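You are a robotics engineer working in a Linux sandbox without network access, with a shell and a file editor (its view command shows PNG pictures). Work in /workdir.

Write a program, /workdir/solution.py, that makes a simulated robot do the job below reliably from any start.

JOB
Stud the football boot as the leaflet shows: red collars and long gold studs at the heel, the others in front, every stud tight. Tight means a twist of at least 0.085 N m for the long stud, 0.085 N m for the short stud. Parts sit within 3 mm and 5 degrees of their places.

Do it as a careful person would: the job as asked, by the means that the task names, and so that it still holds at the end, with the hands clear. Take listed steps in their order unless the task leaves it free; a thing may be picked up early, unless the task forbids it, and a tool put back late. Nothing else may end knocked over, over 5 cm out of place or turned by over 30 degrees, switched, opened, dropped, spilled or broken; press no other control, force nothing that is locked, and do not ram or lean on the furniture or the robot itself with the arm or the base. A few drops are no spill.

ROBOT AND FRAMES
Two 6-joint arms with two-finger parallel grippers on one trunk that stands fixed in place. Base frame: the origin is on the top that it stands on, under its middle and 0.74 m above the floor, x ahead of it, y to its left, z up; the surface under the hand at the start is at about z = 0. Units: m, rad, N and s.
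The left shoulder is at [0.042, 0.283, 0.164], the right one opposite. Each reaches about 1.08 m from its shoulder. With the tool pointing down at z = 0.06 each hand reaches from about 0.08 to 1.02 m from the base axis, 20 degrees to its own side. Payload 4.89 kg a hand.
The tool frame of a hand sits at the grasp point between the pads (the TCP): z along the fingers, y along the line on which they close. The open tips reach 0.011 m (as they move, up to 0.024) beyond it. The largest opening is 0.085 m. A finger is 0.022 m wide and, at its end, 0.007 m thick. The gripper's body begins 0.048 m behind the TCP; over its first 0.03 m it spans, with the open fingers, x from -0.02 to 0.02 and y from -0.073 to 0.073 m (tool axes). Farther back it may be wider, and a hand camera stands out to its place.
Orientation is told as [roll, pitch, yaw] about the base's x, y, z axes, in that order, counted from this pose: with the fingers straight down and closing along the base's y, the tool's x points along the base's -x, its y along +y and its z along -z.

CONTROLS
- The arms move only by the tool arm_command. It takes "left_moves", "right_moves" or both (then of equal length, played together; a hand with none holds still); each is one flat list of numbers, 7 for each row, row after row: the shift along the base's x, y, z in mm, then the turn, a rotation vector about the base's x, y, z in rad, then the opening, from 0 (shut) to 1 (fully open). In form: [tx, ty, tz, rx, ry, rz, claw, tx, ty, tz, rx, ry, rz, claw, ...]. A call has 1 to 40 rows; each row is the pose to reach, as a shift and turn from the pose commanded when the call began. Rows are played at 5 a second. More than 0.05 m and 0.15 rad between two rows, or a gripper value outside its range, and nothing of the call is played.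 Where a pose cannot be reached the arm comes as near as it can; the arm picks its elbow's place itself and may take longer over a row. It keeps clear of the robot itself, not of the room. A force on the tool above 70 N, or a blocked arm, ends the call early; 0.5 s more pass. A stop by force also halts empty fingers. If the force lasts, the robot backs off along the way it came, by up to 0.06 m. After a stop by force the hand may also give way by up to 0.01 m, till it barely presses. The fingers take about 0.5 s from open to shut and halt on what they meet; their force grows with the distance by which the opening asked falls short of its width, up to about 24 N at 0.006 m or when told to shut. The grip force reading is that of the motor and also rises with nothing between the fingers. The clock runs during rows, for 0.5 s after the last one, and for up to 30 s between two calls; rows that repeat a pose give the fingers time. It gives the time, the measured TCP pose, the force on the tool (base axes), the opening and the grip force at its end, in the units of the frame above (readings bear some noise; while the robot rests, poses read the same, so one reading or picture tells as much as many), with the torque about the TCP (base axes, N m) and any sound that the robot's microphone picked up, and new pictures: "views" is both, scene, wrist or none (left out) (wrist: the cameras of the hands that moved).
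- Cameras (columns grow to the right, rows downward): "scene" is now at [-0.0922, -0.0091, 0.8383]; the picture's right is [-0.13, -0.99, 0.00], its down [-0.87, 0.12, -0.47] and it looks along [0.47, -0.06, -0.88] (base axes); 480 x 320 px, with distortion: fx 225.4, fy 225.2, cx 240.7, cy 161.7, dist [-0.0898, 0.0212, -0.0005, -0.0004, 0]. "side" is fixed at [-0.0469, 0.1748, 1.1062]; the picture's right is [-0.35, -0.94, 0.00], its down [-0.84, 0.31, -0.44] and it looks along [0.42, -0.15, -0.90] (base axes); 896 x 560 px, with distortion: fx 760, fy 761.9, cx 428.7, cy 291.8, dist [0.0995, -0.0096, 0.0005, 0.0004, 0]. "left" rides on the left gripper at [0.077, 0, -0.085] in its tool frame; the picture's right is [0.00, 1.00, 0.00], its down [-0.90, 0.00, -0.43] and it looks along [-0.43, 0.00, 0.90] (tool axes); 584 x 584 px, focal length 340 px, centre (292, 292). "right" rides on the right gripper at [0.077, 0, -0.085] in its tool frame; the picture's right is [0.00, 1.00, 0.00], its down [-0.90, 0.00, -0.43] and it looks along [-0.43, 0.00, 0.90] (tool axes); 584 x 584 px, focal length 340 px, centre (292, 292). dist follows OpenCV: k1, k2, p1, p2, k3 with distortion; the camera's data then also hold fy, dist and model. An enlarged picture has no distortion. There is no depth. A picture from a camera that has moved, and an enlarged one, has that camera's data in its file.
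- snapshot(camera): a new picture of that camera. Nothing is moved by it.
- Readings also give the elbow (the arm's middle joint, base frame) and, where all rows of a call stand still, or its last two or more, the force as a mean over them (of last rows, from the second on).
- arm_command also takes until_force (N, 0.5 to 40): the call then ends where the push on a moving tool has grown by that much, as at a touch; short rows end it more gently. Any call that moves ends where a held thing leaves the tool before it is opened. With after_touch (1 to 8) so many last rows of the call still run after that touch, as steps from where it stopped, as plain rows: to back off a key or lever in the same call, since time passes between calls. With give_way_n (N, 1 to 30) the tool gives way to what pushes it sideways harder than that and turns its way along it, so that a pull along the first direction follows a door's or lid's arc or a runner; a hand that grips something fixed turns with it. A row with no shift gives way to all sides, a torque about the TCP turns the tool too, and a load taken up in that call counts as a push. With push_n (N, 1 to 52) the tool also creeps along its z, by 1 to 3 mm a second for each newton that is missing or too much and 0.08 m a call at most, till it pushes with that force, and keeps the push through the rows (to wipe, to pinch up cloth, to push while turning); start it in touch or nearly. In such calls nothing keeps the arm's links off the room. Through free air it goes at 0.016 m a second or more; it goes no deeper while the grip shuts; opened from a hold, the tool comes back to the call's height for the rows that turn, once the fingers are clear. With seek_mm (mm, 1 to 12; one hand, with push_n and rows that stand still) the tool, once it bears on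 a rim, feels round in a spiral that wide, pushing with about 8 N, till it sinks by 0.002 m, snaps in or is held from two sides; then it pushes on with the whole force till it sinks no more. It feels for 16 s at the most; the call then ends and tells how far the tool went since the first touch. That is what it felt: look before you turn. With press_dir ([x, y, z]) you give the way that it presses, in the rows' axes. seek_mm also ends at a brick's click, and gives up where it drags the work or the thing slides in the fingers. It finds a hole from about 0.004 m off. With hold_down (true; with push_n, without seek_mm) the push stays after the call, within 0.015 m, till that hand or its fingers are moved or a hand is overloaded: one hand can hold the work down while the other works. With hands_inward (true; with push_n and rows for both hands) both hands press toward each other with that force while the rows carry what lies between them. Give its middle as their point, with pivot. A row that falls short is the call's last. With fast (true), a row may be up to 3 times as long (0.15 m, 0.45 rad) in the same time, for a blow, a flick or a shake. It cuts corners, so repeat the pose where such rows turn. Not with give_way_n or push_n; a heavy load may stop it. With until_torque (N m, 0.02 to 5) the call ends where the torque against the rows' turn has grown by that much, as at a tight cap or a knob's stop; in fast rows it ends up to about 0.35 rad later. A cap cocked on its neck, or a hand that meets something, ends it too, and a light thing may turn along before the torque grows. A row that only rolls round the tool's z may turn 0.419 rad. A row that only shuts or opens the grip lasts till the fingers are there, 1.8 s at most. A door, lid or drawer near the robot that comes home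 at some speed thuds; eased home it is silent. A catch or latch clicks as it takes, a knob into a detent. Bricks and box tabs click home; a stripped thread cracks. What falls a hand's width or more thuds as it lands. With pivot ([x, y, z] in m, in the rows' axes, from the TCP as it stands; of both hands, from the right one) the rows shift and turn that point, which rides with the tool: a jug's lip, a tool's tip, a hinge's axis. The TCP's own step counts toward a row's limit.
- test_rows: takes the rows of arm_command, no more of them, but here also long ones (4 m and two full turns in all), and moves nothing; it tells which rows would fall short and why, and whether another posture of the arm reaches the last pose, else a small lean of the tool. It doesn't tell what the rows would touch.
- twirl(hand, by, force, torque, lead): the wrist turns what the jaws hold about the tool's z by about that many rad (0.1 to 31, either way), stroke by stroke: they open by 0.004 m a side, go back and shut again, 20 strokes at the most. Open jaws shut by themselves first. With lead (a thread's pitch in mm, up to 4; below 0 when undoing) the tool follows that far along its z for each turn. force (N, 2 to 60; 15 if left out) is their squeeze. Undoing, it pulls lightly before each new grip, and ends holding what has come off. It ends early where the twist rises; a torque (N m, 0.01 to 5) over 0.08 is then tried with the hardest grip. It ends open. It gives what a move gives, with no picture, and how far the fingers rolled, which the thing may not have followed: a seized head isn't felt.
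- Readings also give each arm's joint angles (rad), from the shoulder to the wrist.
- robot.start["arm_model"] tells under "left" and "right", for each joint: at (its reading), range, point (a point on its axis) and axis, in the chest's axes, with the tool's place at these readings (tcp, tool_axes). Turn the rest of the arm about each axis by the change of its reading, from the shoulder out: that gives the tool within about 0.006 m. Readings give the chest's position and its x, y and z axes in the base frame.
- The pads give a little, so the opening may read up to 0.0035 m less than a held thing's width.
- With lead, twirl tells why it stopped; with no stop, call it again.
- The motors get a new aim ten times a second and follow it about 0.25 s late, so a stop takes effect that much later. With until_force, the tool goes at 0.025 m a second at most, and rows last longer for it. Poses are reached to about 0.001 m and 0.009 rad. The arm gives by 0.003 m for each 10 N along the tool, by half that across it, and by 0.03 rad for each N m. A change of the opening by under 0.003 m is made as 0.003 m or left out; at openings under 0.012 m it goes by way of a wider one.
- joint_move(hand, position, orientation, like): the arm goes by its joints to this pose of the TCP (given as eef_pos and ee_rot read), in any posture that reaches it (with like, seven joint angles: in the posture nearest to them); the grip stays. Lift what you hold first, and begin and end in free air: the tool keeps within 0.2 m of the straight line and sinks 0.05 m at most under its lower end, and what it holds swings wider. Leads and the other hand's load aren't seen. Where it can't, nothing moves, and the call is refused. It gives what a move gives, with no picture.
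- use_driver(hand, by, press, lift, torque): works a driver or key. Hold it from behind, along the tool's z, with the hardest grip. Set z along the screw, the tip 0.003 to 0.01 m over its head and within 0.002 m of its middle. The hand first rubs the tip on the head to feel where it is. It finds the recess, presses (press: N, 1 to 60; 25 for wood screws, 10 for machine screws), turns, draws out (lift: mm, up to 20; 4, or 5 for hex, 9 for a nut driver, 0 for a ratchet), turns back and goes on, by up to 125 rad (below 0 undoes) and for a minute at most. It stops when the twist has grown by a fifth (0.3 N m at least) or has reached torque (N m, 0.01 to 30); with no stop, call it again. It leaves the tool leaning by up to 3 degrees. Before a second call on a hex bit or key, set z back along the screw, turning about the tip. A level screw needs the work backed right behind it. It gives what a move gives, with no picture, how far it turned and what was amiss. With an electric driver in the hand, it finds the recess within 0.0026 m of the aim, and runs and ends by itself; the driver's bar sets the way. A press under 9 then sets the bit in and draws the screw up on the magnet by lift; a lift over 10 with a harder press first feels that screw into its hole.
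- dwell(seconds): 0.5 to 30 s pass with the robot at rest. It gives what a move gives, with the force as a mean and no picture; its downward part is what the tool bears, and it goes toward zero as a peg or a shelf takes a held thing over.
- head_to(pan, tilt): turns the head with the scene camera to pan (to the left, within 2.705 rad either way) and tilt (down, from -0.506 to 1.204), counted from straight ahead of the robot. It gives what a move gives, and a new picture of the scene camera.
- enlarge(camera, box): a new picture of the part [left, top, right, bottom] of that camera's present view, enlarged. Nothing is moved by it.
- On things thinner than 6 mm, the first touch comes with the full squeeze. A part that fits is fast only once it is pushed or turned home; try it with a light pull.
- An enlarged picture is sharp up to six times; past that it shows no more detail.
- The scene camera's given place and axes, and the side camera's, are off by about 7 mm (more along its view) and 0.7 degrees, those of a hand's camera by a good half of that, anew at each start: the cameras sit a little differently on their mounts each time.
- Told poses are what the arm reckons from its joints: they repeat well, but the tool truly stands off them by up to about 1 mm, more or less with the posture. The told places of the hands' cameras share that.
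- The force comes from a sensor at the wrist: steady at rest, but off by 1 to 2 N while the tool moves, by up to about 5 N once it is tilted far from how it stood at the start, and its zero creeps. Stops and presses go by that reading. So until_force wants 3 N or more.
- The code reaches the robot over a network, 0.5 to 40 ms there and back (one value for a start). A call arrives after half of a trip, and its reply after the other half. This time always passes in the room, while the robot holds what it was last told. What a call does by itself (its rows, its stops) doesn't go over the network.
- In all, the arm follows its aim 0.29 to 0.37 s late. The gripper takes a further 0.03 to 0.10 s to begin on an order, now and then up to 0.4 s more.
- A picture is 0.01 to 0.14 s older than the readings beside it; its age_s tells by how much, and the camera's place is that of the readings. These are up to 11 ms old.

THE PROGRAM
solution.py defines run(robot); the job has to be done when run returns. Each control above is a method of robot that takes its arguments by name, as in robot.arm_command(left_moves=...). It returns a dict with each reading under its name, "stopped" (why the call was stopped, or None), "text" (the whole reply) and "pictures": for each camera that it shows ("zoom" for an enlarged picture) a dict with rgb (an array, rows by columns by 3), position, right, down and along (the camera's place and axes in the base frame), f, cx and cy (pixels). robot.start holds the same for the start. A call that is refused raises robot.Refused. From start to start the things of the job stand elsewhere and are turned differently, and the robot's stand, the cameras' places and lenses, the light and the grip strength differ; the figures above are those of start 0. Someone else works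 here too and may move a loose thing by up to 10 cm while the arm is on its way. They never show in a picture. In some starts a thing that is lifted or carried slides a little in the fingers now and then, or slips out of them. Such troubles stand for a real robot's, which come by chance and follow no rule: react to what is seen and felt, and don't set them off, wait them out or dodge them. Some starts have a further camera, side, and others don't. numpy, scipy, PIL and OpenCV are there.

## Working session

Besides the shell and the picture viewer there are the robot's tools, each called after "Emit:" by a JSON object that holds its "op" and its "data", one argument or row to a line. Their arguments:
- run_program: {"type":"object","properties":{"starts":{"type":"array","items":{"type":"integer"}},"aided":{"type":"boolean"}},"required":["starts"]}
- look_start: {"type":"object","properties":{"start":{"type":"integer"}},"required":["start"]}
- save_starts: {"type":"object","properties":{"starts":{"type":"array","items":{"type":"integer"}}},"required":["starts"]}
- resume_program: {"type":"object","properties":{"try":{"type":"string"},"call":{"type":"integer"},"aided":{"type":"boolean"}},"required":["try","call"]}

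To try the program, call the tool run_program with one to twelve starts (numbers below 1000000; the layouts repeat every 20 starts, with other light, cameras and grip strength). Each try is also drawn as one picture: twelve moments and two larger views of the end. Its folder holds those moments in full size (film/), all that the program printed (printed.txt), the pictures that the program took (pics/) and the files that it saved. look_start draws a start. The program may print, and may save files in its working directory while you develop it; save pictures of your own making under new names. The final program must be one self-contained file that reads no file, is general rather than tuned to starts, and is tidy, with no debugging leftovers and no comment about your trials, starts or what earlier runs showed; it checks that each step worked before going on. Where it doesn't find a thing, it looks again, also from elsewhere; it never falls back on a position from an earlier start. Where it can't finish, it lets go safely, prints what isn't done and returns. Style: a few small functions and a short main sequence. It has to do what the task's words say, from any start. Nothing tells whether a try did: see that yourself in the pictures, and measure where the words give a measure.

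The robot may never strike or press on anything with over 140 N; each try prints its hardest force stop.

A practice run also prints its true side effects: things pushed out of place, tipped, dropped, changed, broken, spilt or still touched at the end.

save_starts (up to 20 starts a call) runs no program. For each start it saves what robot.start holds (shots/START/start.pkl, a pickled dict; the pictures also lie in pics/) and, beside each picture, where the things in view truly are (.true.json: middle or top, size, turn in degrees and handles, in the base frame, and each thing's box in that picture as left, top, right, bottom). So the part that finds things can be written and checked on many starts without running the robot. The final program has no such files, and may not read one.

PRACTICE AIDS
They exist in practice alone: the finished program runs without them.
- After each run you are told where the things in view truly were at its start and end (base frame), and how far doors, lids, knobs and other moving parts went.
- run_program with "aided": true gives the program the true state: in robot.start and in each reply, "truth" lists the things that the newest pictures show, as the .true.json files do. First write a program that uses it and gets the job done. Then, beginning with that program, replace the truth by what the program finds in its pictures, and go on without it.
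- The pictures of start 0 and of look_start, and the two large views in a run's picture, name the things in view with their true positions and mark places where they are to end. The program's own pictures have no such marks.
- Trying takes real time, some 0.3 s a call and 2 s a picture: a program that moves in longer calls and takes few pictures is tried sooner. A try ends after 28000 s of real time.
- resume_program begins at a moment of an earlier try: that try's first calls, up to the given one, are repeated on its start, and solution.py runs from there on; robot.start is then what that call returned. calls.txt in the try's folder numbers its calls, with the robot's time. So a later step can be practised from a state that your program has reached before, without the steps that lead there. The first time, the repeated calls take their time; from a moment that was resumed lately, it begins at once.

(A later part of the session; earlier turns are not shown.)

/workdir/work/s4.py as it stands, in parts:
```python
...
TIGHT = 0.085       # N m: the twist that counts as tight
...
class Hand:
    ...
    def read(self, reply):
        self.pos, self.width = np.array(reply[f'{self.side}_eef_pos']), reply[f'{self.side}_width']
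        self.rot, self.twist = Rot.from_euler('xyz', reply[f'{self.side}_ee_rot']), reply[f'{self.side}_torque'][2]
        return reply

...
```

```bash
cd /workdir; sed -n 330,760p work/s4.py; cat work/mk.sh; cat work/inj2.py
```

```text
        hand.go(np.r_[place([along, 0, 0], boot)[:2], height], yawed(yaw))
        hand.shift()
        view = hand.look()
        if not sightings:
            boot = find_sole(view, boot, 0.25)
            check(boot is not None, 'the sole is not in sight')
        for k, socket in enumerate(place(SOCKETS, boot)):
            if np.all(abs(view.project(socket) - (292, 210)) < (260, 180)):
                pose, support = fit(view, SOCKET, upright(socket), search=10 * MM)
                if support > 0.4:
                    sightings.append((view, k, view.project(pose[:3] + 3 * MM * UP)))
    return sightings


def calibrate(hand, boot):
    """Finds how the hand's camera truly sits and, with it, the boot's exact pose."""
    sightings = sight_sockets(hand, boot)
    check(len(sightings) >= 10, 'too few sockets are made out')

    def misses(x):
        sockets = place(SOCKETS, upright([x[6], x[7], SOLE_Z + 3 * MM], x[8]))
        return np.concatenate([View(v.picture, v.tcp, x[:6]).project(sockets[k]) - px for v, k, px in sightings])

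    best = least_squares(misses, np.r_[hand.mount, boot[[0, 1, 5]]], loss='soft_l1', f_scale=0.3, x_scale=MM)
    check(np.percentile(abs(best.fun), 80) < 2.5, 'the views of the sockets disagree')
    hand.mount, boot[[0, 1, 5]] = best.x[:6], best.x[6:]


def get_ready(hand, boot):
    hand.stand_by()
    for _ in range(3):
        try:
            return calibrate(hand, boot)
        except Trouble as why:
            print(f'{hand.side} camera: {why}')
            relocate(hand, boot)
    raise Trouble('the boot could not be measured')


# ---------------------------------------------------------------- fetching a part

def sight(hand, kind, pose):
    """Where a thing that should be at a pose is seen, or None."""
    seen, support = fit(hand.zoom(pose[:3]), kind, pose)
    return seen[:3] if support > 0.5 else None


def stands_at(hand, kind, pose):
    seen = sight(hand, kind, pose)
    return seen is not None and np.linalg.norm(seen - pose[:3]) < 3 * MM


def measure(hand, kind, point, enough):
    """Pose of a loose part near a point, or None; it is tried at one level after another till it fits well enough."""
    view, best, found = hand.zoom(point + 6 * MM * UP), 0.5, None
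    free, yaws = ((0, 1), (0,)) if is_collar(kind) else ((0, 1, 5), (0, 0.35, 0.7))
    for level in [z for z in kind.levels if abs(z - point[2]) < 0.05]:
        for yaw in yaws:
            pose, support = fit(view, kind, upright(view.at_height(point, level), yaw), free)
            if support > best:
                best, found = support, pose
        if best > enough:
            break
    return found


def find_on_sole(hand, kind, boot, k):
    """Looks on the boot for the part that was meant for socket k; gives its pose and the sockets round it, or None."""
    sockets = place(SOCKETS, boot)
    hand.go(np.r_[boot[:2] + (0.02, 0), 0.36], yawed(0), opening=0.085)
    for point in spots(hand.look(), kind, boot[:3]) if is_collar(kind) else [sockets[k] + STARTED * UP]:
        fitted = any(np.linalg.norm(point - socket) < 15 * MM for socket in sockets[:k])
        pose = None if fitted or beside_sole(boot, point) > 0 else measure(hand, kind, point, 0.75)
        if pose is not None:
            return pose, [socket for socket in sockets if np.linalg.norm(socket[:2] - pose[:2]) > 8 * MM]
    return None


def find_on_table(hand, kind, boot, yaw):
    """Looks for a loose part beside the boot, from one place after another; gives its pose and the collars near it."""
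    for ahead, aside, height in ((0.33, 0.25, 0.3), (0.42, 0.2, 0.33), (0.33, 0.4, 0.33), (0.24, 0.12, 0.33),
                                 (0.55, 0, 0.33), (0.33, -0.15, 0.33)):
        hand.go(np.array([ahead, boot[1] + hand.outward * aside, height]), yawed(yaw), opening=0.085)
        view, middle = hand.look(), np.r_[hand.pos[:2] - (0.04, 0), kind.levels[0]]
        collars = [*spots(view, RED_COLLAR, middle), *spots(view, YELLOW_COLLAR, middle)]
        for point in spots(view, kind, middle):
            on_boot = beside_sole(boot, view.at_height(point, SOLE_Z + 0.01)) < 0
            pose = None if on_boot else measure(hand, kind, point, 0.5)
            if pose is not None:
                return pose, [p for p in collars if np.linalg.norm(p - point) > 15 * MM]
    raise Trouble('none is in sight')


def grip_pose(point, yaw, lean):
    """The hand's pose with the fingers' ends beside a part, touching what it stands on."""
    rot, ahead = yawed(yaw, lean), np.clip(25 * lean, -6, 6) * MM
    return point + rot.apply([-ahead, 0, TIP]) + (11 * MM - abs(ahead)) * abs(np.sin(lean)) * UP, rot


def crowding(kind, point, yaw, neighbours):
    """How far neighbouring parts reach into the room that the open fingers need round a part."""
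    fingers = np.array([11 * MM, (kind.width + GAP) / 2 + 8 * MM])
    gaps = [np.linalg.norm(np.maximum(abs(yawed(-yaw).apply(p - point)[:2]) - fingers, 0)) for p in neighbours]
    return sum(max(0, kind.width / 2 + 3 * MM - gap) for gap in gaps)


def plan_grip(hand, kind, pose, neighbours, boot, favoured):
    """Yaw and lean of a grip that the arm reaches: clear of all else, near the favoured yaw, as upright as can be."""
    flats = (pose[5] + np.pi / 6) % (np.pi / 3) - np.pi / 6 + np.pi / 3 * np.arange(-2, 3)
    options = []
    for yaw in np.radians(np.arange(-120, 121, 15)) if is_collar(kind) else flats:
        for lean in np.linspace(-0.48, 0.48, 13):
            tcp, rot = grip_pose(pose[:3], yaw, lean)
            wrist = tcp + rot.apply(0.242 * UP)
            if np.linalg.norm(wrist[:2] - hand.shoulder) > 0.25 - 0.1 * abs(lean):
                room = min(beside_sole(boot, p) for p in tcp + rot.apply(BODY)) if tcp[2] < SOLE_Z else 1
                overlap = max(0, 0.015 - room) + 2 * crowding(kind, pose[:3], yaw, neighbours)
                options.append((abs(yaw - favoured) + 10 * abs(lean) + 500 * overlap, yaw, lean))
    for _, yaw, lean in sorted(options)[:40]:
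        tcp, rot = grip_pose(pose[:3], yaw, lean)
        if hand.reaches((np.r_[tcp[:2], HIGH], rot), (tcp - 3 * MM * UP, rot)):
            return yaw, lean
    raise Trouble('it is out of reach')


def pick(hand, kind, pose, neighbours, boot, favoured):
    yaw, lean = plan_grip(hand, kind, pose, neighbours, boot, favoured)
    tcp, rot = grip_pose(pose[:3], yaw, lean)
    hand.go(np.r_[tcp[:2], HIGH], rot, opening=kind.width + GAP)
    check(hand.go(tcp + rot.apply(0.05 * UP), rot, until_force=10), 'the way to it is blocked')
    pose = measure(hand, kind, pose[:3], 0.75)
    check(pose is not None, 'it is no longer where it was seen')
    tcp, rot = grip_pose(pose[:3], yaw, lean)
    hand.go(tcp + 0.02 * UP, rot)
    hand.shift(-0.023 * UP, until_force=3)
    check(hand.pos[2] < tcp[2] + 4 * MM, 'the fingers came down on something')
    hand.shift(1.2 * MM * UP)
    check(stands_at(hand, kind, pose), 'it is not between the fingers')
    hand.shift(opening=0)
    hand.grip = Grip(kind, hand.pos, rot, lean, hand.rot.inv().apply(pose[:3] - hand.pos) * (1, 0, 1))
    check(hand.holds(), 'the fingers missed it')
    hand.shift(0.02 * UP, step=0.01)
    hand.rise()
    check(hand.holds(), 'it slipped out')


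def put_back(hand):
    pos, rot = hand.grip.pos, hand.grip.rot
    hand.go(np.r_[pos[:2], HIGH], rot)
    hand.go(pos + 0.02 * UP, rot, until_force=10)
    hand.go(pos - 3 * MM * UP, rot, until_force=3)
    hand.release()
    hand.rise()


# ---------------------------------------------------------------- fitting a part

def lower(hand, boot, k, target, favoured, roll=0.0):
    """Lowers the held part onto its target at socket k, leaving room for a roll; gives the socket's exact place."""
    socket = place(SOCKETS, boot)[k]

    def over(yaw, height):
        rot = yawed(yaw, hand.grip.lean)
        return socket + rot.apply(height * UP - hand.grip.offset), rot

    hand.go(np.r_[boot[:2], HIGH])
    yaw = next((yaw for yaw in roll / 2 + favoured / 2 + np.array([0, 0.5, -0.5, 1, -1])
                if hand.reaches(over(yaw, 0.05), *[over(yaw - r, 0) for r in np.linspace(0, roll, 4)])), None)
    check(yaw is not None and hand.go(*over(yaw, 0.055)), 'its socket is out of reach')
    check(hand.holds(), 'it slipped out')
    seen, rot = sight(hand, target, upright(socket)), yawed(yaw, hand.grip.lean)
    if seen is None:
        relocate(hand, boot)
        raise Trouble(f'the {target.name} is not where it should be')
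    hand.go(seen + (0.016 if target is SOCKET else 0.024) * UP - rot.apply(hand.grip.offset), rot)
    touched = hand.shift(-0.02 * UP, until_force=3)
    check(hand.holds(), 'it slipped out')
    check(touched, 'it met nothing')
    return seen


def set_collar(hand, boot, k, favoured):
    kind = hand.grip.kind
    socket = lower(hand, boot, k, SOCKET, favoured)
    felt = None
    for feeling in ({}, {'seek_mm': 4}):
        if hand.part()[2] > socket[2] + 3 * MM:
            felt = hand.shift(push_n=6, press_dir=[0, 0, -1], **feeling)
    check(hand.part()[2] < socket[2] + 4 * MM or 'sank' in (felt or ''), 'it does not go over its socket')
    hand.release()
    hand.shift(0.02 * UP)
    hand.shift(hand.rot.apply(0.035 * UP))
    check(stands_at(hand, kind, upright(socket)), 'it does not sit on its socket')
    return socket


def start_stud(hand, boot, k, favoured, roll=2.1):
    socket = lower(hand, boot, k, RED_COLLAR if k in HEEL else YELLOW_COLLAR, favoured, roll)
    hand.shift(turn=-roll * UP, push_n=5, press_dir=[0, 0, -1], pivot=(hand.part() - hand.pos).tolist())
    before = hand.pos[2]
    hand.shift(5 * MM * UP, step=MM, until_force=3)
    check(hand.pos[2] < before + 2 * MM, 'its thread did not catch')
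    hand.release()
    return socket


def screw_down(hand, socket):
    """Screws a started stud in; tells whether the twist rose at the end of its thread."""
    turned = 0.0
    for _ in range(6):
        height = STARTED - min(turned, THREAD) / (2 * np.pi) * PITCH
        hand.go(socket + (height + TIP) * UP, yawed(hand.rot.as_euler('ZYX')[0]))
        reply = hand.read(hand.robot.twirl(hand=hand.side, by=4 * np.pi, force=15, torque=SEATED, lead=PITCH / MM))
        turned += reply['fingers rolled']
        if 'torque asked' in (reply['stopped'] or ''):
            return turned > 0.75 * THREAD
    return False


def tighten(hand):
    """Turns a seated stud on in small steps; tells whether the mean twist of the last few came to be well over TIGHT."""
    wide, zero, twists, tight = hand.opening, hand.twist, [], False
    hand.shift(opening=0)
    while not tight and len(twists) < 10:
        hand.shift(turn=-0.03 * UP)
        twists.append(hand.twist - zero)
        tight = len(twists) >= 4 and np.mean(twists[-4:]) > 1.4 * TIGHT
    hand.shift(opening=wide)
    return tight


def mount(hand, kind, boot, k):
    """Fits a part to socket k, trying anew from another side when a step fails; tells whether that worked."""
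    for attempt, favoured in enumerate((0, 0.8, -0.8, 1.6, 0, -1.6)):
        try:
            if not hand.holds():
                fallen = find_on_sole(hand, kind, boot, k) if attempt else None
                pick(hand, kind, *(fallen or find_on_table(hand, kind, boot, favoured / 2)), boot, favoured)
            socket = (set_collar if is_collar(kind) else start_stud)(hand, boot, k, favoured)
            done = is_collar(kind) or (screw_down(hand, socket) and tighten(hand))
            hand.rise()
            return done
        except Trouble as why:
            print(f'{kind.name} for socket {k + 1}: {why}')
        hand.rise()
        if hand.holds() and attempt % 2:    # for a fresh grip, or for good
            put_back(hand)
    return False


def run(robot):
    left, right = Hand(robot, 'left'), Hand(robot, 'right')
    try:
        boot = spot_boot(robot)
        left.park()
        for hand in (right, left):
            get_ready(hand, boot)
            hand.park()
    except Trouble as why:
        print(f'Not done: no part is fitted, since {why}.')
        return
    for hand, kind, sockets in ((left, RED_COLLAR, HEEL), (right, LONG_STUD, HEEL),
                                (left, YELLOW_COLLAR, FRONT), (right, SHORT_STUD, FRONT)):
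        for k in sockets:
            if not mount(hand, kind, boot, k):
                print(f'Not done: the {kind.name} for socket {k + 1}.')
        hand.park()
#!/bin/bash
# usage: mk.sh source "plan"
python3 - "$1" "$2" <<'P'
import sys
open('/workdir/solution.py','w').write(open(sys.argv[1]).read()+open('/workdir/work/inj2.py').read().replace('PLAN',sys.argv[2]))
P


# ---- test harness: drops, and a log of the tightening ----
_tighten, _lower, _seen, _read, _row = tighten, lower, {}, Hand.read, []
def read(h, r):
    _read(h, r); _row.append('%.2f/%.1f' % (h.twist, h.width * 1000)); return r
Hand.read = read
def _truth(hand, names):
    r = hand.robot.snapshot(camera=hand.side)
    return sorted(([u for u in r['truth'] if u['name'].endswith(names)]), key=lambda u: np.linalg.norm((np.array(u['centre']) - hand.pos)[:2]))
def tighten(hand):
    y0 = _truth(hand, 'stud')[0]['yaw']; _row.clear(); z = hand.twist; ok = _tighten(hand)
    print('   T', ok, y0, '->', _truth(hand, 'stud')[0]['yaw'], 'zero', z, *_row[1:-1])
    return ok
DROPS = PLAN
def lower(hand, boot, k, target, favoured, roll=0.0):
    key = (hand.grip.kind.name, k)
    if key in DROPS and key not in _seen:
        _seen[key] = 1
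        how, a, h = DROPS[key]
        socket = place(SOCKETS, boot)[k]
        start = hand.part()
        if how == 'way': goal = start + (boot[:3] - start) * a
        else:
            hand.go(np.r_[boot[:2], HIGH]); goal = boot[:3] + (socket - boot[:3]) * a
        rot = yawed(0, hand.grip.lean)
        hand.go(np.r_[goal[:2], HIGH] - rot.apply(hand.grip.offset) * (1, 1, 0), rot)
        if h: hand.go(np.r_[goal[:2], SOLE_Z + h] - rot.apply(hand.grip.offset), rot)
        hand.shift(opening=0.04); hand.shift(); hand.shift(opening=0); hand.rise()
        T = _truth(hand, ('collar' if is_collar(hand.grip.kind) else 'stud'))
        print('DROP', key, DROPS[key], 'at', goal.round(3), [(t['name'], t['centre']) for t in T[:1]])
        raise Trouble('it slipped out')
    return _lower(hand, boot, k, target, favoured, roll)
```

```bash
cd /workdir; cp work/s4.py work/s5.py; python3 - <<'P'
p='/workdir/work/s5.py'
s=open(p).read()
old='"""Turns a seated stud on in small steps; tells whether the mean twist of the last few came to be well over TIGHT."""'
new='"""Turns a seated stud on in small steps; tells whether their mean twist came to be well over TIGHT."""'
assert old in s
open(p,'w').write(s.replace(old,new))
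P
awk 'length>120{print FILENAME": "FNR}' work/s5.py; cp work/s5.py solution.py; python3 -c "import ast;ast.parse(open('solution.py').read())"; ls runs | tail -5
```

```text
033_start52418
033_start52419
034_start14
034_start203
034_start52418
```

Emit:
{"op": "run_program", "data": {
  "starts": [81300,81301,81302,81303,81304,81305,81306,81307,81308,81309]
}}

```text
start 81300: the program ran to its end; ended at 1431 s after 431 calls; force stops 0; side effects: none; picture: runs/035_start81300/film.png
truly, at the start (base frame, m): football boot middle [0.306, -0.011, 0.086], turned -74.0 degrees; red stud collar middle [0.31, 0.273, 0.014], turned -91.0 degrees; red stud collar middle [0.249, 0.183, 0.014], turned -91.0 degrees; yellow stud collar middle [0.25, 0.273, 0.014], turned -91.0 degrees; yellow stud collar middle [0.249, 0.228, 0.014], turned -91.0 degrees; yellow stud collar middle [0.309, 0.228, 0.014], turned -91.0 degrees; yellow stud collar middle [0.309, 0.183, 0.014], turned -91.0 degrees; long stud middle [0.26, -0.288, 0.025], turned -87.0 degrees; long stud middle [0.322, -0.331, 0.025], turned -87.0 degrees; short stud middle [0.258, -0.243, 0.023], turned -87.0 degrees; short stud middle [0.318, -0.241, 0.023], turned -87.0 degrees; short stud middle [0.32, -0.286, 0.023], turned -87.0 degrees; short stud middle [0.262, -0.333, 0.023], turned -87.0 degrees; boot leaflet middle [0.514, 0.36, 0.133], turned -91.0 degrees
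truly, at the end (base frame, m): football boot middle [0.306, -0.012, 0.086], turned -75.0 degrees; red stud collar middle [0.261, 0.077, 0.169], turned -92.0 degrees; red stud collar middle [0.301, 0.088, 0.169], turned -61.0 degrees; yellow stud collar middle [0.343, -0.034, 0.169], turned -92.0 degrees; yellow stud collar middle [0.35, -0.088, 0.169], turned -91.0 degrees; yellow stud collar middle [0.286, -0.049, 0.169], turned -91.0 degrees; yellow stud collar middle [0.308, -0.1, 0.169], turned -120.0 degrees; long stud middle [0.26, 0.077, 0.178], turned 85.0 degrees; long stud middle [0.301, 0.088, 0.178], turned 85.0 degrees; short stud middle [0.35, -0.089, 0.176], turned 84.0 degrees; short stud middle [0.308, -0.1, 0.176], turned 84.0 degrees; short stud middle [0.286, -0.049, 0.176], turned 85.0 degrees; short stud middle [0.342, -0.034, 0.176], turned 85.0 degrees

start 81301: the program ran to its end; ended at 1354 s after 562 calls; force stops 0; side effects: none; picture: runs/035_start81301/film.png
truly, at the start (base frame, m): football boot middle [0.352, 0.093, 0.086], turned -82.0 degrees; red stud collar middle [0.348, 0.377, 0.014], turned -171.0 degrees; red stud collar middle [0.324, 0.275, 0.014], turned -49.0 degrees; yellow stud collar middle [0.305, 0.375, 0.014], turned -90.0 degrees; yellow stud collar middle [0.305, 0.33, 0.014], turned -90.0 degrees; yellow stud collar middle [0.365, 0.33, 0.014], turned -90.0 degrees; yellow stud collar middle [0.365, 0.285, 0.014], turned -90.0 degrees; long stud middle [0.309, -0.192, 0.025], turned -88.0 degrees; long stud middle [0.371, -0.235, 0.025], turned -88.0 degrees; short stud middle [0.308, -0.147, 0.023], turned -88.0 degrees; short stud middle [0.368, -0.145, 0.023], turned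 -88.0 degrees; short stud middle [0.369, -0.19, 0.023], turned -88.0 degrees; short stud middle [0.311, -0.237, 0.023], turned -88.0 degrees; boot leaflet middle [0.57, 0.38, 0.133], turned -91.0 degrees; collar board middle [0.335, 0.33, 0.005], turned -90.0 degrees; stud board middle [0.339, -0.191, 0.01], turned -88.0 degrees
truly, at the end (base frame, m): football boot middle [0.352, 0.091, 0.086], turned -83.0 degrees; red stud collar middle [0.319, 0.185, 0.17], turned -172.0 degrees; red stud collar middle [0.361, 0.191, 0.169], turned 25.0 degrees; yellow stud collar middle [0.385, 0.065, 0.169], turned -91.0 degrees; yellow stud collar middle [0.341, 0.004, 0.169], turned -91.0 degrees; yellow stud collar middle [0.328, 0.058, 0.169], turned -90.0 degrees; yellow stud collar middle [0.385, 0.01, 0.169], turned -120.0 degrees; long stud middle [0.36, 0.191, 0.178], turned 82.0 degrees; long stud middle [0.347, -0.305, 0.007], turned 13.0 degrees; short stud middle [0.327, 0.057, 0.176], turned 69.0 degrees; short stud middle [0.385, 0.009, 0.176], turned 84.0 degrees; short stud middle [0.385, 0.065, 0.176], turned 82.0 degrees; short stud middle [0.341, 0.004, 0.176], turned 82.0 degrees
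long stud for socket 2: it slipped out
long stud for socket 2: none is in sight
long stud for socket 2: none is in sight
long stud for socket 2: the way to it is blocked
long stud for socket 2: none is in sight
long stud for socket 2: none is in sight
Not done: the long stud for socket 2.

start 81302: the program ran to its end; ended at 1445 s after 443 calls; force stops 0; side effects: none; picture: runs/035_start81302/film.png
truly, at the start (base frame, m): football boot middle [0.284, 0.022, 0.086], turned -98.0 degrees; red stud collar middle [0.315, 0.325, 0.014], turned -90.0 degrees; red stud collar middle [0.255, 0.235, 0.014], turned -90.0 degrees; yellow stud collar middle [0.255, 0.325, 0.014], turned -90.0 degrees; yellow stud collar middle [0.243, 0.273, 0.014], turned -170.0 degrees; yellow stud collar middle [0.315, 0.28, 0.014], turned -90.0 degrees; yellow stud collar middle [0.315, 0.235, 0.014], turned -90.0 degrees; long stud middle [0.248, -0.238, 0.025], turned -91.0 degrees; long stud middle [0.307, -0.283, 0.025], turned -91.0 degrees; short stud middle [0.248, -0.193, 0.023], turned -91.0 degrees; short stud middle [0.308, -0.193, 0.023], turned -91.0 degrees; short stud middle [0.308, -0.238, 0.023], turned -91.0 degrees; short stud middle [0.247, -0.283, 0.023], turned -91.0 degrees; boot leaflet middle [0.494, 0.334, 0.133], turned -97.0 degrees; collar board middle [0.285, 0.28, 0.005], turned -90.0 degrees
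truly, at the end (base frame, m): football boot middle [0.284, 0.02, 0.086], turned -98.0 degrees; red stud collar middle [0.277, 0.12, 0.169], turned -93.0 degrees; red stud collar middle [0.319, 0.114, 0.169], turned -112.0 degrees; yellow stud collar middle [0.251, -0.061, 0.169], turned -91.0 degrees; yellow stud collar middle [0.309, -0.014, 0.169], turned -171.0 degrees; yellow stud collar middle [0.251, -0.005, 0.169], turned -91.0 degrees; yellow stud collar middle [0.294, -0.067, 0.169], turned -119.0 degrees; long stud middle [0.277, 0.12, 0.178], turned 59.0 degrees; long stud middle [0.319, 0.114, 0.178], turned 82.0 degrees; short stud middle [0.308, -0.014, 0.176], turned 22.0 degrees; short stud middle [0.251, -0.005, 0.176], turned 84.0 degrees; short stud middle [0.294, -0.067, 0.176], turned 82.0 degrees; short stud middle [0.25, -0.061, 0.176], turned 82.0 degrees
red collar for socket 1: it is not between the fingers

start 81303: the program ran to its end; ended at 1437 s after 428 calls; force stops 0; side effects: none; picture: runs/035_start81303/film.png
truly, at the start (base frame, m): football boot middle [0.287, 0.008, 0.086], turned 157.0 degrees; red stud collar middle [0.317, 0.306, 0.014], turned -95.0 degrees; red stud collar middle [0.249, 0.222, 0.014], turned -95.0 degrees; yellow stud collar middle [0.257, 0.312, 0.014], turned -95.0 degrees; yellow stud collar middle [0.253, 0.267, 0.014], turned -95.0 degrees; yellow stud collar middle [0.313, 0.262, 0.014], turned -95.0 degrees; yellow stud collar middle [0.308, 0.217, 0.014], turned -95.0 degrees; long stud middle [0.259, -0.219, 0.025], turned -84.0 degrees; long stud middle [0.323, -0.258, 0.025], turned -84.0 degrees; short stud middle [0.254, -0.175, 0.023], turned -84.0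 degrees; short stud middle [0.314, -0.169, 0.023], turned -84.0 degrees; short stud middle [0.319, -0.214, 0.023], turned -84.0 degrees; short stud middle [0.263, -0.264, 0.023], turned -84.0 degrees; boot leaflet middle [0.488, 0.351, 0.133], turned -88.0 degrees; stud board middle [0.289, -0.217, 0.01], turned -84.0 degrees
truly, at the end (base frame, m): football boot middle [0.286, 0.008, 0.086], turned 157.0 degrees; red stud collar middle [0.367, -0.051, 0.169], turned -97.0 degrees; yellow stud collar middle [0.247, -0.007, 0.169], turned -96.0 degrees; yellow stud collar middle [0.27, 0.047, 0.169], turned -96.0 degrees; yellow stud collar middle [0.2, 0.022, 0.169], turned -96.0 degrees; yellow stud collar middle [0.217, 0.062, 0.169], turned -96.0 degrees; long stud middle [0.384, -0.011, 0.178], turned 83.0 degrees; long stud middle [0.367, -0.05, 0.178], turned 83.0 degrees; short stud middle [0.247, -0.007, 0.176], turned 83.0 degrees; short stud middle [0.27, 0.047, 0.176], turned 73.0 degrees; short stud middle [0.199, 0.022, 0.176], turned 82.0 degrees; short stud middle [0.216, 0.062, 0.176], turned 82.0 degrees

start 81304: the program ran to its end; ended at 1414 s after 435 calls; force stops 0; side effects: none; picture: runs/035_start81304/film.png
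truly, at the start (base frame, m): football boot middle [0.275, 0.132, 0.086], turned -74.0 degrees; red stud collar middle [0.312, 0.441, 0.014], turned -4.0 degrees; red stud collar middle [0.255, 0.335, 0.014], turned -90.0 degrees; yellow stud collar middle [0.255, 0.425, 0.014], turned -90.0 degrees; yellow stud collar middle [0.255, 0.38, 0.014], turned -90.0 degrees; yellow stud collar middle [0.301, 0.373, 0.014], turned -25.0 degrees; yellow stud collar middle [0.315, 0.335, 0.014], turned -90.0 degrees; long stud middle [0.257, -0.112, 0.025], turned -97.0 degrees; long stud middle [0.311, -0.164, 0.025], turned -97.0 degrees; short stud middle [0.263, -0.068, 0.023], turned -97.0 degrees; short stud middle [0.322, -0.075, 0.023], turned -97.0 degrees; short stud middle [0.317, -0.12, 0.023], turned -97.0 degrees; short stud middle [0.251, -0.157, 0.023], turned -97.0 degrees; stud board middle [0.287, -0.116, 0.01], turned -97.0 degrees
truly, at the end (base frame, m): football boot middle [0.275, 0.13, 0.086], turned -74.0 degrees; red stud collar middle [0.229, 0.218, 0.169], turned -2.0 degrees; red stud collar middle [0.269, 0.229, 0.169], turned -120.0 degrees; yellow stud collar middle [0.256, 0.093, 0.169], turned -108.0 degrees; yellow stud collar middle [0.311, 0.109, 0.169], turned -90.0 degrees; yellow stud collar middle [0.32, 0.054, 0.169], turned -40.0 degrees; yellow stud collar middle [0.278, 0.042, 0.169], turned -90.0 degrees; long stud middle [0.269, 0.23, 0.178], turned 82.0 degrees; long stud middle [0.228, 0.218, 0.178], turned 83.0 degrees; short stud middle [0.311, 0.109, 0.176], turned 22.0 degrees; short stud middle [0.32, 0.054, 0.176], turned 22.0 degrees; short stud middle [0.256, 0.093, 0.176], turned 82.0 degrees; short stud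 middle [0.277, 0.042, 0.176], turned 82.0 degrees

start 81305: the program ran to its end; ended at 1445 s after 437 calls; force stops 0; side effects: none; picture: runs/035_start81305/film.png
truly, at the start (base frame, m): football boot middle [0.208, 0.033, 0.086], turned -128.0 degrees; red stud collar middle [0.265, 0.325, 0.014], turned -90.0 degrees; red stud collar middle [0.205, 0.235, 0.014], turned -90.0 degrees; yellow stud collar middle [0.194, 0.344, 0.014], turned -47.0 degrees; yellow stud collar middle [0.205, 0.28, 0.014], turned -90.0 degrees; yellow stud collar middle [0.265, 0.28, 0.014], turned -90.0 degrees; yellow stud collar middle [0.263, 0.219, 0.014], turned -94.0 degrees; long stud middle [0.211, -0.238, 0.025], turned -90.0 degrees; long stud middle [0.271, -0.283, 0.025], turned -90.0 degrees; short stud middle [0.211, -0.193, 0.023], turned -90.0 degrees; short stud middle [0.271, -0.193, 0.023], turned -90.0 degrees; short stud middle [0.271, -0.238, 0.023], turned -90.0 degrees; short stud middle [0.211, -0.283, 0.023], turned -90.0 degrees; boot leaflet middle [0.464, 0.374, 0.133], turned -90.0 degrees; stud board middle [0.241, -0.238, 0.01], turned -90.0 degrees
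truly, at the end (base frame, m): football boot middle [0.208, 0.032, 0.086], turned -127.0 degrees; red stud collar middle [0.284, 0.097, 0.169], turned -90.0 degrees; red stud collar middle [0.25, 0.123, 0.169], turned -90.0 degrees; yellow stud collar middle [0.174, -0.049, 0.169], turned -33.0 degrees; yellow stud collar middle [0.213, -0.009, 0.169], turned -71.0 degrees; yellow stud collar middle [0.166, 0.026, 0.169], turned -90.0 degrees; yellow stud collar middle [0.139, -0.022, 0.169], turned -65.0 degrees; long stud middle [0.284, 0.097, 0.178], turned 83.0 degrees; long stud middle [0.25, 0.123, 0.178], turned 84.0 degrees; short stud middle [0.174, -0.049, 0.176], turned 83.0 degrees; short stud middle [0.166, 0.026, 0.176], turned 67.0 degrees; short stud middle [0.139, -0.022, 0.176], turned 82.0 degrees; short stud middle [0.213, -0.009, 0.176], turned 23.0 degrees

start 81306: the program ran to its end; ended at 1465 s after 444 calls; force stops 0; side effects: none; picture: runs/035_start81306/film.png
truly, at the start (base frame, m): football boot middle [0.301, -0.006, 0.086], turned -87.0 degrees; red stud collar middle [0.31, 0.329, 0.014], turned -92.0 degrees; red stud collar middle [0.248, 0.241, 0.014], turned -92.0 degrees; yellow stud collar middle [0.25, 0.331, 0.014], turned -92.0 degrees; yellow stud collar middle [0.249, 0.286, 0.014], turned -92.0 degrees; yellow stud collar middle [0.309, 0.284, 0.014], turned -92.0 degrees; yellow stud collar middle [0.308, 0.239, 0.014], turned -92.0 degrees; long stud middle [0.25, -0.245, 0.025], turned -84.0 degrees; long stud middle [0.314, -0.284, 0.025], turned -84.0 degrees; short stud middle [0.246, -0.201, 0.023], turned -84.0 degrees; short stud middle [0.305, -0.195, 0.023], turned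 -84.0 degrees; short stud middle [0.31, -0.239, 0.023], turned -84.0 degrees; short stud middle [0.255, -0.29, 0.023], turned -84.0 degrees; boot leaflet middle [0.516, 0.339, 0.133], turned -87.0 degrees; stud board middle [0.28, -0.242, 0.01], turned -84.0 degrees; collar board middle [0.279, 0.285, 0.005], turned -92.0 degrees
truly, at the end (base frame, m): football boot middle [0.3, -0.008, 0.086], turned -87.0 degrees; red stud collar middle [0.274, 0.089, 0.169], turned -93.0 degrees; red stud collar middle [0.315, 0.091, 0.169], turned -109.0 degrees; yellow stud collar middle [0.273, -0.039, 0.169], turned -102.0 degrees; yellow stud collar middle [0.283, -0.094, 0.169], turned -92.0 degrees; yellow stud collar middle [0.331, -0.036, 0.169], turned -93.0 degrees; yellow stud collar middle [0.327, -0.091, 0.169], turned -93.0 degrees; long stud middle [0.315, 0.091, 0.178], turned 85.0 degrees; long stud middle [0.274, 0.089, 0.178], turned 86.0 degrees; short stud middle [0.273, -0.039, 0.176], turned 85.0 degrees; short stud middle [0.327, -0.091, 0.176], turned 26.0 degrees; short stud middle [0.283, -0.094, 0.176], turned 85.0 degrees; short stud middle [0.331, -0.036, 0.176], turned 86.0 degrees
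yellow collar for socket 4: it is not between the fingers

start 81307: the program ran to its end; ended at 1432 s after 428 calls; force stops 0; side effects: none; picture: runs/035_start81307/film.png
truly, at the start (base frame, m): football boot middle [0.357, 0.09, 0.086], turned -1.0 degrees; red stud collar middle [0.364, 0.3, 0.014], turned -89.0 degrees; red stud collar middle [0.306, 0.21, 0.014], turned -89.0 degrees; yellow stud collar middle [0.312, 0.304, 0.014], turned 56.0 degrees; yellow stud collar middle [0.305, 0.255, 0.014], turned -89.0 degrees; yellow stud collar middle [0.365, 0.255, 0.014], turned -89.0 degrees; yellow stud collar middle [0.366, 0.21, 0.014], turned -89.0 degrees; long stud middle [0.296, -0.219, 0.025], turned -90.0 degrees; long stud middle [0.356, -0.264, 0.025], turned -90.0 degrees; short stud middle [0.296, -0.174, 0.023], turned -90.0 degrees; short stud middle [0.356, -0.174, 0.023], turned -90.0 degrees; short stud middle [0.356, -0.219, 0.023], turned -90.0 degrees; short stud middle [0.296, -0.264, 0.023], turned -90.0 degrees; boot leaflet middle [0.568, 0.398, 0.133], turned -92.0 degrees; stud board middle [0.326, -0.219, 0.01], turned -90.0 degrees; collar board middle [0.335, 0.255, 0.005], turned -89.0 degrees
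truly, at the end (base frame, m): football boot middle [0.357, 0.089, 0.086], turned -2.0 degrees; red stud collar middle [0.26, 0.113, 0.169], turned -90.0 degrees; red stud collar middle [0.259, 0.071, 0.169], turned -45.0 degrees; yellow stud collar middle [0.386, 0.06, 0.169], turned 56.0 degrees; yellow stud collar middle [0.387, 0.118, 0.169], turned -90.0 degrees; yellow stud collar middle [0.442, 0.109, 0.169], turned -89.0 degrees; yellow stud collar middle [0.441, 0.065, 0.169], turned -40.0 degrees; long stud middle [0.258, 0.071, 0.178], turned 82.0 degrees; long stud middle [0.26, 0.113, 0.178], turned 83.0 degrees; short stud middle [0.441, 0.065, 0.176], turned 68.0 degrees; short stud middle [0.386, 0.06, 0.176], turned 84.0 degrees; short stud middle [0.388, 0.118, 0.176], turned 82.0 degrees; short stud middle [0.443, 0.109, 0.176], turned 83.0 degrees

start 81308: the program ran to its end; ended at 1420 s after 429 calls; force stops 0; side effects: none; picture: runs/035_start81308/film.png
truly, at the start (base frame, m): football boot middle [0.308, 0.009, 0.086], turned 167.0 degrees; red stud collar middle [0.349, 0.283, 0.014], turned -108.0 degrees; red stud collar middle [0.315, 0.185, 0.014], turned 159.0 degrees; yellow stud collar middle [0.303, 0.267, 0.014], turned -91.0 degrees; yellow stud collar middle [0.302, 0.222, 0.014], turned -91.0 degrees; yellow stud collar middle [0.362, 0.221, 0.014], turned -91.0 degrees; yellow stud collar middle [0.361, 0.176, 0.014], turned -91.0 degrees; long stud middle [0.305, -0.268, 0.025], turned -90.0 degrees; long stud middle [0.364, -0.314, 0.025], turned -90.0 degrees; short stud middle [0.305, -0.223, 0.023], turned -90.0 degrees; short stud middle [0.365, -0.224, 0.023], turned -90.0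 degrees; short stud middle [0.365, -0.269, 0.023], turned -90.0 degrees; short stud middle [0.304, -0.313, 0.023], turned -90.0 degrees; boot leaflet middle [0.571, 0.339, 0.133], turned -90.0 degrees; stud board middle [0.335, -0.269, 0.01], turned -90.0 degrees; collar board middle [0.332, 0.221, 0.005], turned -91.0 degrees
truly, at the end (base frame, m): football boot middle [0.306, 0.009, 0.086], turned 168.0 degrees; red stud collar middle [0.406, 0.008, 0.169], turned -109.0 degrees; red stud collar middle [0.397, -0.033, 0.169], turned 159.0 degrees; yellow stud collar middle [0.283, 0.043, 0.169], turned -91.0 degrees; yellow stud collar middle [0.271, -0.013, 0.169], turned -113.0 degrees; yellow stud collar middle [0.219, 0.006, 0.169], turned -121.0 degrees; yellow stud collar middle [0.228, 0.048, 0.169], turned -91.0 degrees; long stud middle [0.406, 0.008, 0.178], turned 83.0 degrees; long stud middle [0.397, -0.033, 0.178], turned 69.0 degrees; short stud middle [0.283, 0.043, 0.176], turned 82.0 degrees; short stud middle [0.228, 0.048, 0.176], turned 80.0 degrees; short stud middle [0.218, 0.005, 0.176], turned 82.0 degrees; short stud middle [0.271, -0.013, 0.176], turned 84.0 degrees

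start 81309: the program ran to its end; ended at 1446 s after 450 calls; force stops 0; side effects: none; picture: runs/035_start81309/film.png
truly, at the start (base frame, m): football boot middle [0.237, -0.024, 0.086], turned -95.0 degrees; red stud collar middle [0.259, 0.278, 0.014], turned -86.0 degrees; red stud collar middle [0.206, 0.184, 0.014], turned -86.0 degrees; yellow stud collar middle [0.199, 0.274, 0.014], turned -86.0 degrees; yellow stud collar middle [0.202, 0.229, 0.014], turned -86.0 degrees; yellow stud collar middle [0.258, 0.241, 0.014], turned 34.0 degrees; yellow stud collar middle [0.265, 0.189, 0.014], turned -86.0 degrees; long stud middle [0.202, -0.262, 0.025], turned -96.0 degrees; long stud middle [0.257, -0.313, 0.025], turned -96.0 degrees; short stud middle [0.206, -0.217, 0.023], turned -96.0 degrees; short stud middle [0.266, -0.223, 0.023], turned -96.0 degrees; short stud middle [0.262, -0.268, 0.023], turned -96.0 degrees; short stud middle [0.197, -0.306, 0.023], turned -96.0 degrees; boot leaflet middle [0.448, 0.345, 0.133], turned -91.0 degrees; stud board middle [0.232, -0.265, 0.01], turned -96.0 degrees
truly, at the end (base frame, m): football boot middle [0.236, -0.025, 0.086], turned -95.0 degrees; red stud collar middle [0.224, 0.074, 0.169], turned -87.0 degrees; red stud collar middle [0.265, 0.071, 0.169], turned -72.0 degrees; yellow stud collar middle [0.205, -0.053, 0.169], turned -57.0 degrees; yellow stud collar middle [0.251, -0.112, 0.169], turned -86.0 degrees; yellow stud collar middle [0.207, -0.108, 0.169], turned 27.0 degrees; yellow stud collar middle [0.262, -0.058, 0.169], turned -92.0 degrees; long stud middle [0.265, 0.071, 0.178], turned 21.0 degrees; long stud middle [0.223, 0.074, 0.178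], turned 83.0 degrees; short stud middle [0.205, -0.053, 0.176], turned -38.0 degrees; short stud middle [0.207, -0.108, 0.176], turned 82.0 degrees; short stud middle [0.263, -0.058, 0.176], turned 83.0 degrees; short stud middle [0.251, -0.112, 0.176], turned 23.0 degrees
yellow collar for socket 3: it is not between the fingers
```

```bash
cd /workdir; ls runs/035_start81309 runs/035_start81309/film | head -40; head -c 1500 runs/035_start81309/calls.txt; grep -c . runs/035_start81309/calls.txt; grep -n twirl runs/035_start81309/calls.txt | cut -c1-330
```

```text
runs/035_start81309:
calls.txt
film
film.png
pics
printed.txt
solution.py

runs/035_start81309/film:
00_0s.png
01_25s.png
02_66s.png
03_94s.png
04_122s.png
05_161s.png
06_337s.png
07_477s.png
08_614s.png
09_785s.png
10_1247s.png
11_1446s.png
1 0.1 s snapshot
2 0.1 s snapshot
3 1.1 s head_to
4 3.6 s arm_command
5 6.0 s arm_command
6 9.8 s arm_command
7 11.9 s arm_command
8 14.5 s arm_command
9 15.6 s arm_command
10 15.6 s snapshot
11 19.5 s arm_command
12 20.5 s arm_command
13 20.5 s snapshot
14 25.4 s arm_command
15 26.4 s arm_command
16 26.5 s snapshot
17 28.4 s arm_command
18 29.5 s arm_command
19 29.5 s snapshot
20 34.3 s arm_command
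21 35.4 s arm_command
22 35.4 s snapshot
23 38.5 s arm_command
24 39.5 s arm_command
25 39.5 s snapshot
26 41.1 s arm_command
27 43.5 s arm_command
28 47.4 s arm_command
29 51.2 s arm_command
30 54.1 s arm_command
31 55.1 s arm_command
32 55.2 s snapshot
33 58.8 s arm_command
34 59.9 s arm_command
35 59.9 s snapshot
36 64.7 s arm_command
37 65.7 s arm_command
38 65.8 s snapshot
39 67.6 s arm_command
40 68.6 s arm_command
41 68.7 s snapshot
42 73.5 s arm_command
43 74.6 s arm_command
44 74.6 s snapshot
45 77.8 s arm_command
46 78.9 s arm_command
47 78.9 s snapshot
48 80.5 s arm_command
49 83.6 s arm_command
50 87.4 s arm_command
51 91.9 s arm_command
52 91.9 s snapshot
53 92.1 s enlarge
54 92.3 s test_rows
55 94.0 s arm_command
56 101.9 s arm_command
57 101.9 s enlarge
58 103.0 s arm_command
59 104.9 s arm_command
60 105.9 s arm_command
61 105.9 s enlarge
62 107.2 s arm_command
63 108.5 s arm_command
64 110.5 s arm_command
65 112.6 s arm_command
66 112.6 s test_rows
67 114.0 s arm_command
68 114.1 s enlarge
69 115.2 s arm_command
70 116.6 s arm_command
71 117.6 s arm_command
72 118450
131:131 244.5 s twirl
133:133 292.5 s twirl
135:135 337.2 s twirl
167:167 428.6 s twirl
169:169 477.1 s twirl
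171:171 521.6 s twirl
327:327 784.6 s twirl
329:329 832.8 s twirl
331:331 877.4 s twirl
363:363 970.6 s twirl
365:365 1019.2 s twirl
367:367 1063.9 s twirl
400:400 1154.0 s twirl
402:402 1202.6 s twirl
404:404 1247.2 s twirl
436:436 1337.8 s twirl
438:438 1386.0 s twirl
440:440 1430.6 s twirl
```

View /workdir/runs/035_start81301/film.png

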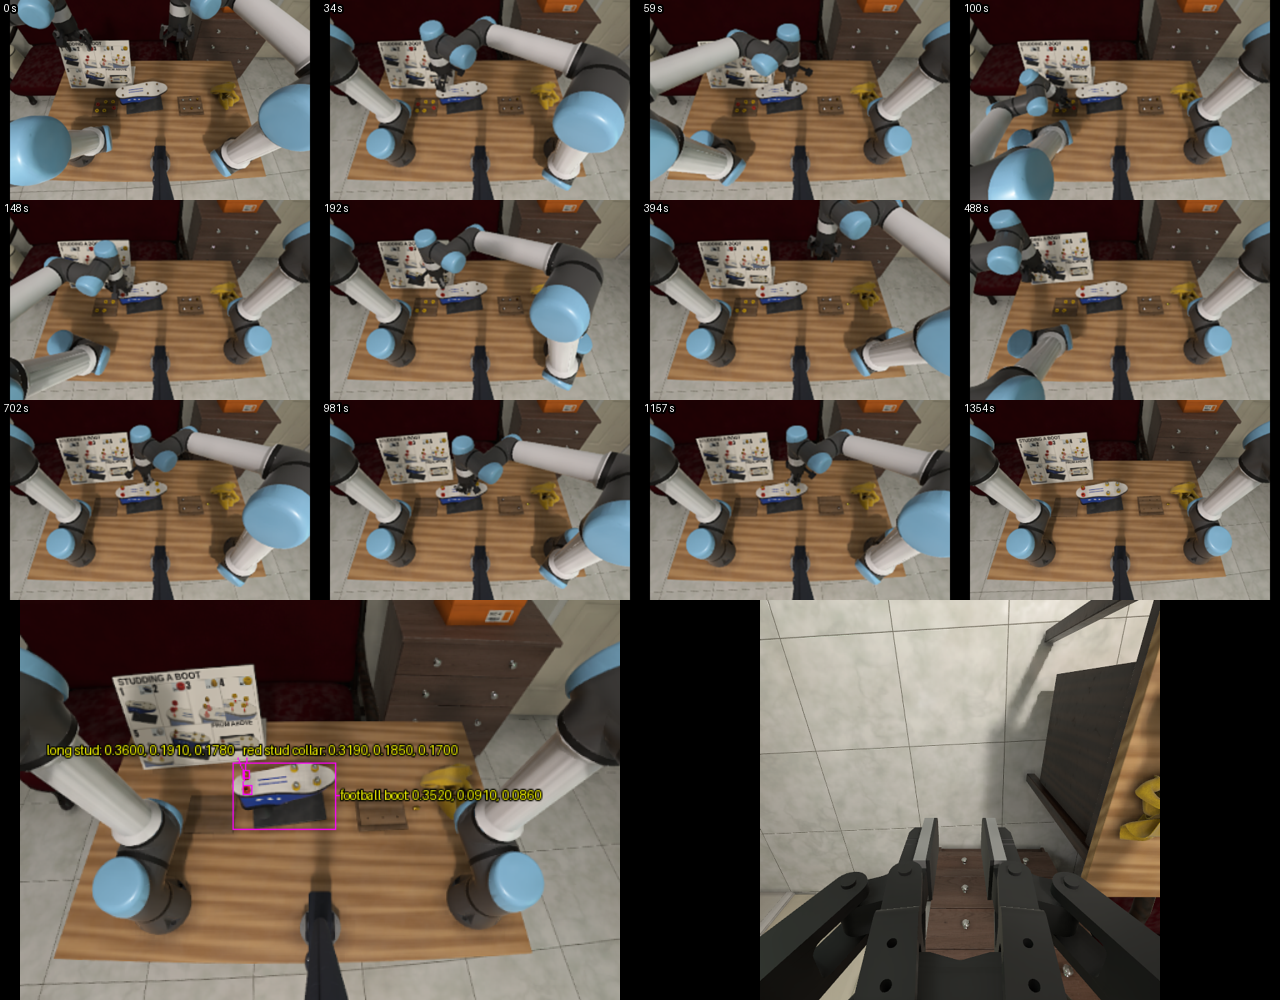

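```bash
cd /workdir; python3 - <<'P'
import glob
for d in sorted(glob.glob('runs/035_*')):
    L=[l.split() for l in open(d+'/calls.txt')]
    out=[];i=0
    while i<len(L):
        if L[i][3]=='twirl' and not (i+2<len(L) and L[i+2][3]=='twirl'):
            j=i
            while L[j-2][3]=='twirl': j-=2
            n=0
            while i+1+n<len(L) and L[i+1+n][3]=='arm_command' and float(L[i+1+n][1])-float(L[i+n][1])<1.45: n+=1
            out.append('%.0fs/%d'%(float(L[i][1])-float(L[j-1][1]),n))
        i+=1
    print(d[-5:],*out)
P
sed -n 135,200p runs/035_start81301/calls.txt | tr '\n' ';'; ls runs/035_start81301/pics | grep png | sed -n 18,50p | tr '\n' ' '; cat work/probe4.py | head -40; cat work/mont.py
```

```text
81300 141s/5 143s/8 142s/7 142s/7 142s/0 142s/8
81301 140s/7 140s/7 139s/7 140s/7 139s/8
81302 143s/7 143s/8 142s/7 142s/7 141s/7 142s/5
81303 143s/7 143s/8 143s/7 152s/7 142s/7 142s/8
81304 139s/7 139s/8 140s/7 142s/7 140s/7 139s/8
81305 143s/7 143s/8 144s/7 143s/7 144s/7 143s/8
81306 144s/7 144s/8 144s/7 143s/7 144s/0 146s/8
81307 142s/7 142s/8 143s/7 143s/7 143s/0 142s/8
81308 142s/7 140s/8 141s/7 141s/7 142s/7 140s/9
81309 140s/7 140s/8 140s/0 141s/7 141s/7 141s/8
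135 290.9 s arm_command;136 334.1 s twirl;137 335.3 s arm_command;138 336.3 s arm_command;139 337.4 s arm_command;140 338.4 s arm_command;141 339.4 s arm_command;142 340.6 s arm_command;143 341.8 s arm_command;144 344.4 s arm_command;145 344.5 s snapshot;146 344.6 s enlarge;147 344.9 s test_rows;148 346.3 s arm_command;149 353.8 s arm_command;150 353.8 s enlarge;151 354.9 s arm_command;152 356.7 s arm_command;153 357.7 s arm_command;154 357.7 s enlarge;155 359.0 s arm_command;156 360.5 s arm_command;157 362.3 s arm_command;158 363.3 s arm_command;159 365.9 s arm_command;160 365.9 s enlarge;161 368.3 s arm_command;162 368.3 s snapshot;163 368.5 s enlarge;164 370.4 s arm_command;165 370.4 s snapshot;166 370.6 s enlarge;167 373.1 s arm_command;168 373.1 s snapshot;169 373.2 s enlarge;170 373.7 s enlarge;171 374.2 s enlarge;172 377.1 s arm_command;173 377.1 s snapshot;174 377.2 s enlarge;175 377.7 s enlarge;176 378.2 s enlarge;177 378.6 s enlarge;178 381.7 s arm_command;179 381.7 s snapshot;180 381.9 s enlarge;181 382.4 s enlarge;182 382.8 s enlarge;183 383.2 s enlarge;184 386.0 s arm_command;185 386.0 s snapshot;186 387.1 s arm_command;187 388.8 s arm_command;188 388.8 s enlarge;189 391.1 s arm_command;190 391.1 s snapshot;191 391.3 s enlarge;192 391.8 s enlarge;193 393.7 s arm_command;194 393.7 s snapshot;195 393.9 s enlarge;196 396.4 s arm_command;197 396.4 s snapshot;198 396.5 s enlarge;199 397.0 s enlarge;200 399.9 s arm_command;055_left.png 059_left.png 065_left.png 066_zoom.png 076_zoom.png 080_zoom.png 089_zoom.png 096_zoom.png 099_left.png 100_zoom.png 105_zoom.png 109_zoom.png 117_zoom.png 124_zoom.png 131_right.png 132_zoom.png 137_zoom.png 141_zoom.png 149_zoom.png 173_right.png 174_zoom.png 179_zoom.png 183_zoom.png 189_zoom.png 191_right.png 192_zoom.png 194_right.png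 195_zoom.png 198_right.png 199_zoom.png 200_zoom.png 201_zoom.png 203_right.png 

# ---- probe: how much twist does each stud of a finished boot resist before it turns on? ----
def run(robot):
    start = robot.start
    fake = dict(start)
    if 'arm_model' not in fake:
        fake['arm_model'] = {s: {'point': [[0.042, y, 0]]} for s, y in (('left', .283), ('right', -.283))}
    class R:
        start = fake
        def __getattr__(s, n): return getattr(robot, n)
    hand = Hand(R(), 'right')
    def studs():
        T = robot.snapshot(camera='right')['truth']
        return [t for t in T if t['name'] in ('long stud', 'short stud')]
    hand.stand_by()
    boot = [t for t in robot.snapshot(camera='scene')['truth'] if t['name'] == 'football boot'][0]['centre']
    hand.go(np.r_[boot[:2], 0.36], yawed(0))
    S = studs()
    print([(t['name'], t['centre'], t['yaw']) for t in S])
    for t in S[1:3]:
        c = np.array(t['centre']); y = (np.radians(t['yaw']) + np.pi / 6) % (np.pi / 3) - np.pi / 6 + FLAT
        hand.go(np.r_[c[:2], HIGH], yawed(y), opening=0.024)
        hand.go(np.r_[c[:2], SOLE_Z + 15 * MM - THREAD / (2 * np.pi) * PITCH + TIP], yawed(y), until_force=8)
        def yaw():
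            T = [u for u in studs() if np.linalg.norm(np.array(u['centre']) - c) < 0.01]
            return T[0]['yaw'] if T else None
        zero = hand.read(robot.dwell(seconds=0.5))['right_torque'][2]
        hand.shift(opening=0)
        print(t['name'], 'yaw', yaw(), 'width', hand.width)
        for i in range(26):
            r = hand.read(robot.arm_command(right_moves=[0, 0, 0, 0, 0, -0.05, 0] * 2))
            snd = [l for l in r['text'].split('\n') if 'sound' in l or 'crack' in l]
            T = np.array([robot.dwell(seconds=0.5)['right_torque'][2] - zero for _ in range(6)])
            print('  ', yaw(), 'mean %.3f sd %.3f' % (T.mean(), T.std()), hand.width, *snd)
            if hand.width > 0.0155 or snd: break
        hand.shift(opening=0.024)
        hand.rise()
FLAT = np.pi / 6
import cv2,numpy as np,sys
def mont(files,out='/workdir/work/a.png',cols=3,size=480):
    L=[]
    for f in files:
        im=cv2.imread(f) if isinstance(f,str) else f
        s=size/max(im.shape[:2]); im=cv2.resize(im,None,fx=s,fy=s,interpolation=cv2.INTER_AREA if s<1 else cv2.INTER_CUBIC)
        c=np.zeros((size,size,3),np.uint8); c[:im.shape[0],:im.shape[1]]=im[:size,:size]
        if isinstance(f,str): cv2.putText(c,f.split('/')[-1][:-4],(3,14),0,0.45,(0,255,0),1)
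        L.append(c)
    while len(L)%cols: L.append(np.zeros_like(L[0]))
    cv2.imwrite(out,np.vstack([np.hstack(L[i:i+cols]) for i in range(0,len(L),cols)]))
if __name__=='__main__':
    mont(sys.argv[3:],cols=int(sys.argv[1]),size=int(sys.argv[2]))
```

```bash
cd /workdir; P=runs/035_start81301/pics; ls $P | grep png | sed -n 50,80p | tr '\n' ' '; python3 work/mont.py 4 400 $P/173_right.png $P/183_zoom.png $P/189_zoom.png $P/191_right.png $P/192_zoom.png $P/194_right.png $P/195_zoom.png $P/198_right.png $P/199_zoom.png $P/200_zoom.png $P/201_zoom.png $P/203_right.png
```

```text
203_right.png 204_zoom.png 205_zoom.png 206_zoom.png 207_zoom.png 209_right.png 210_zoom.png 211_zoom.png 212_zoom.png 213_zoom.png 215_right.png 218_zoom.png 220_right.png 221_zoom.png 222_zoom.png 225_right.png 226_zoom.png 228_right.png 229_zoom.png 230_zoom.png 232_right.png 233_zoom.png 234_zoom.png 236_right.png 237_zoom.png 238_zoom.png 240_right.png 243_zoom.png 245_right.png 246_zoom.png 248_right.png 
```

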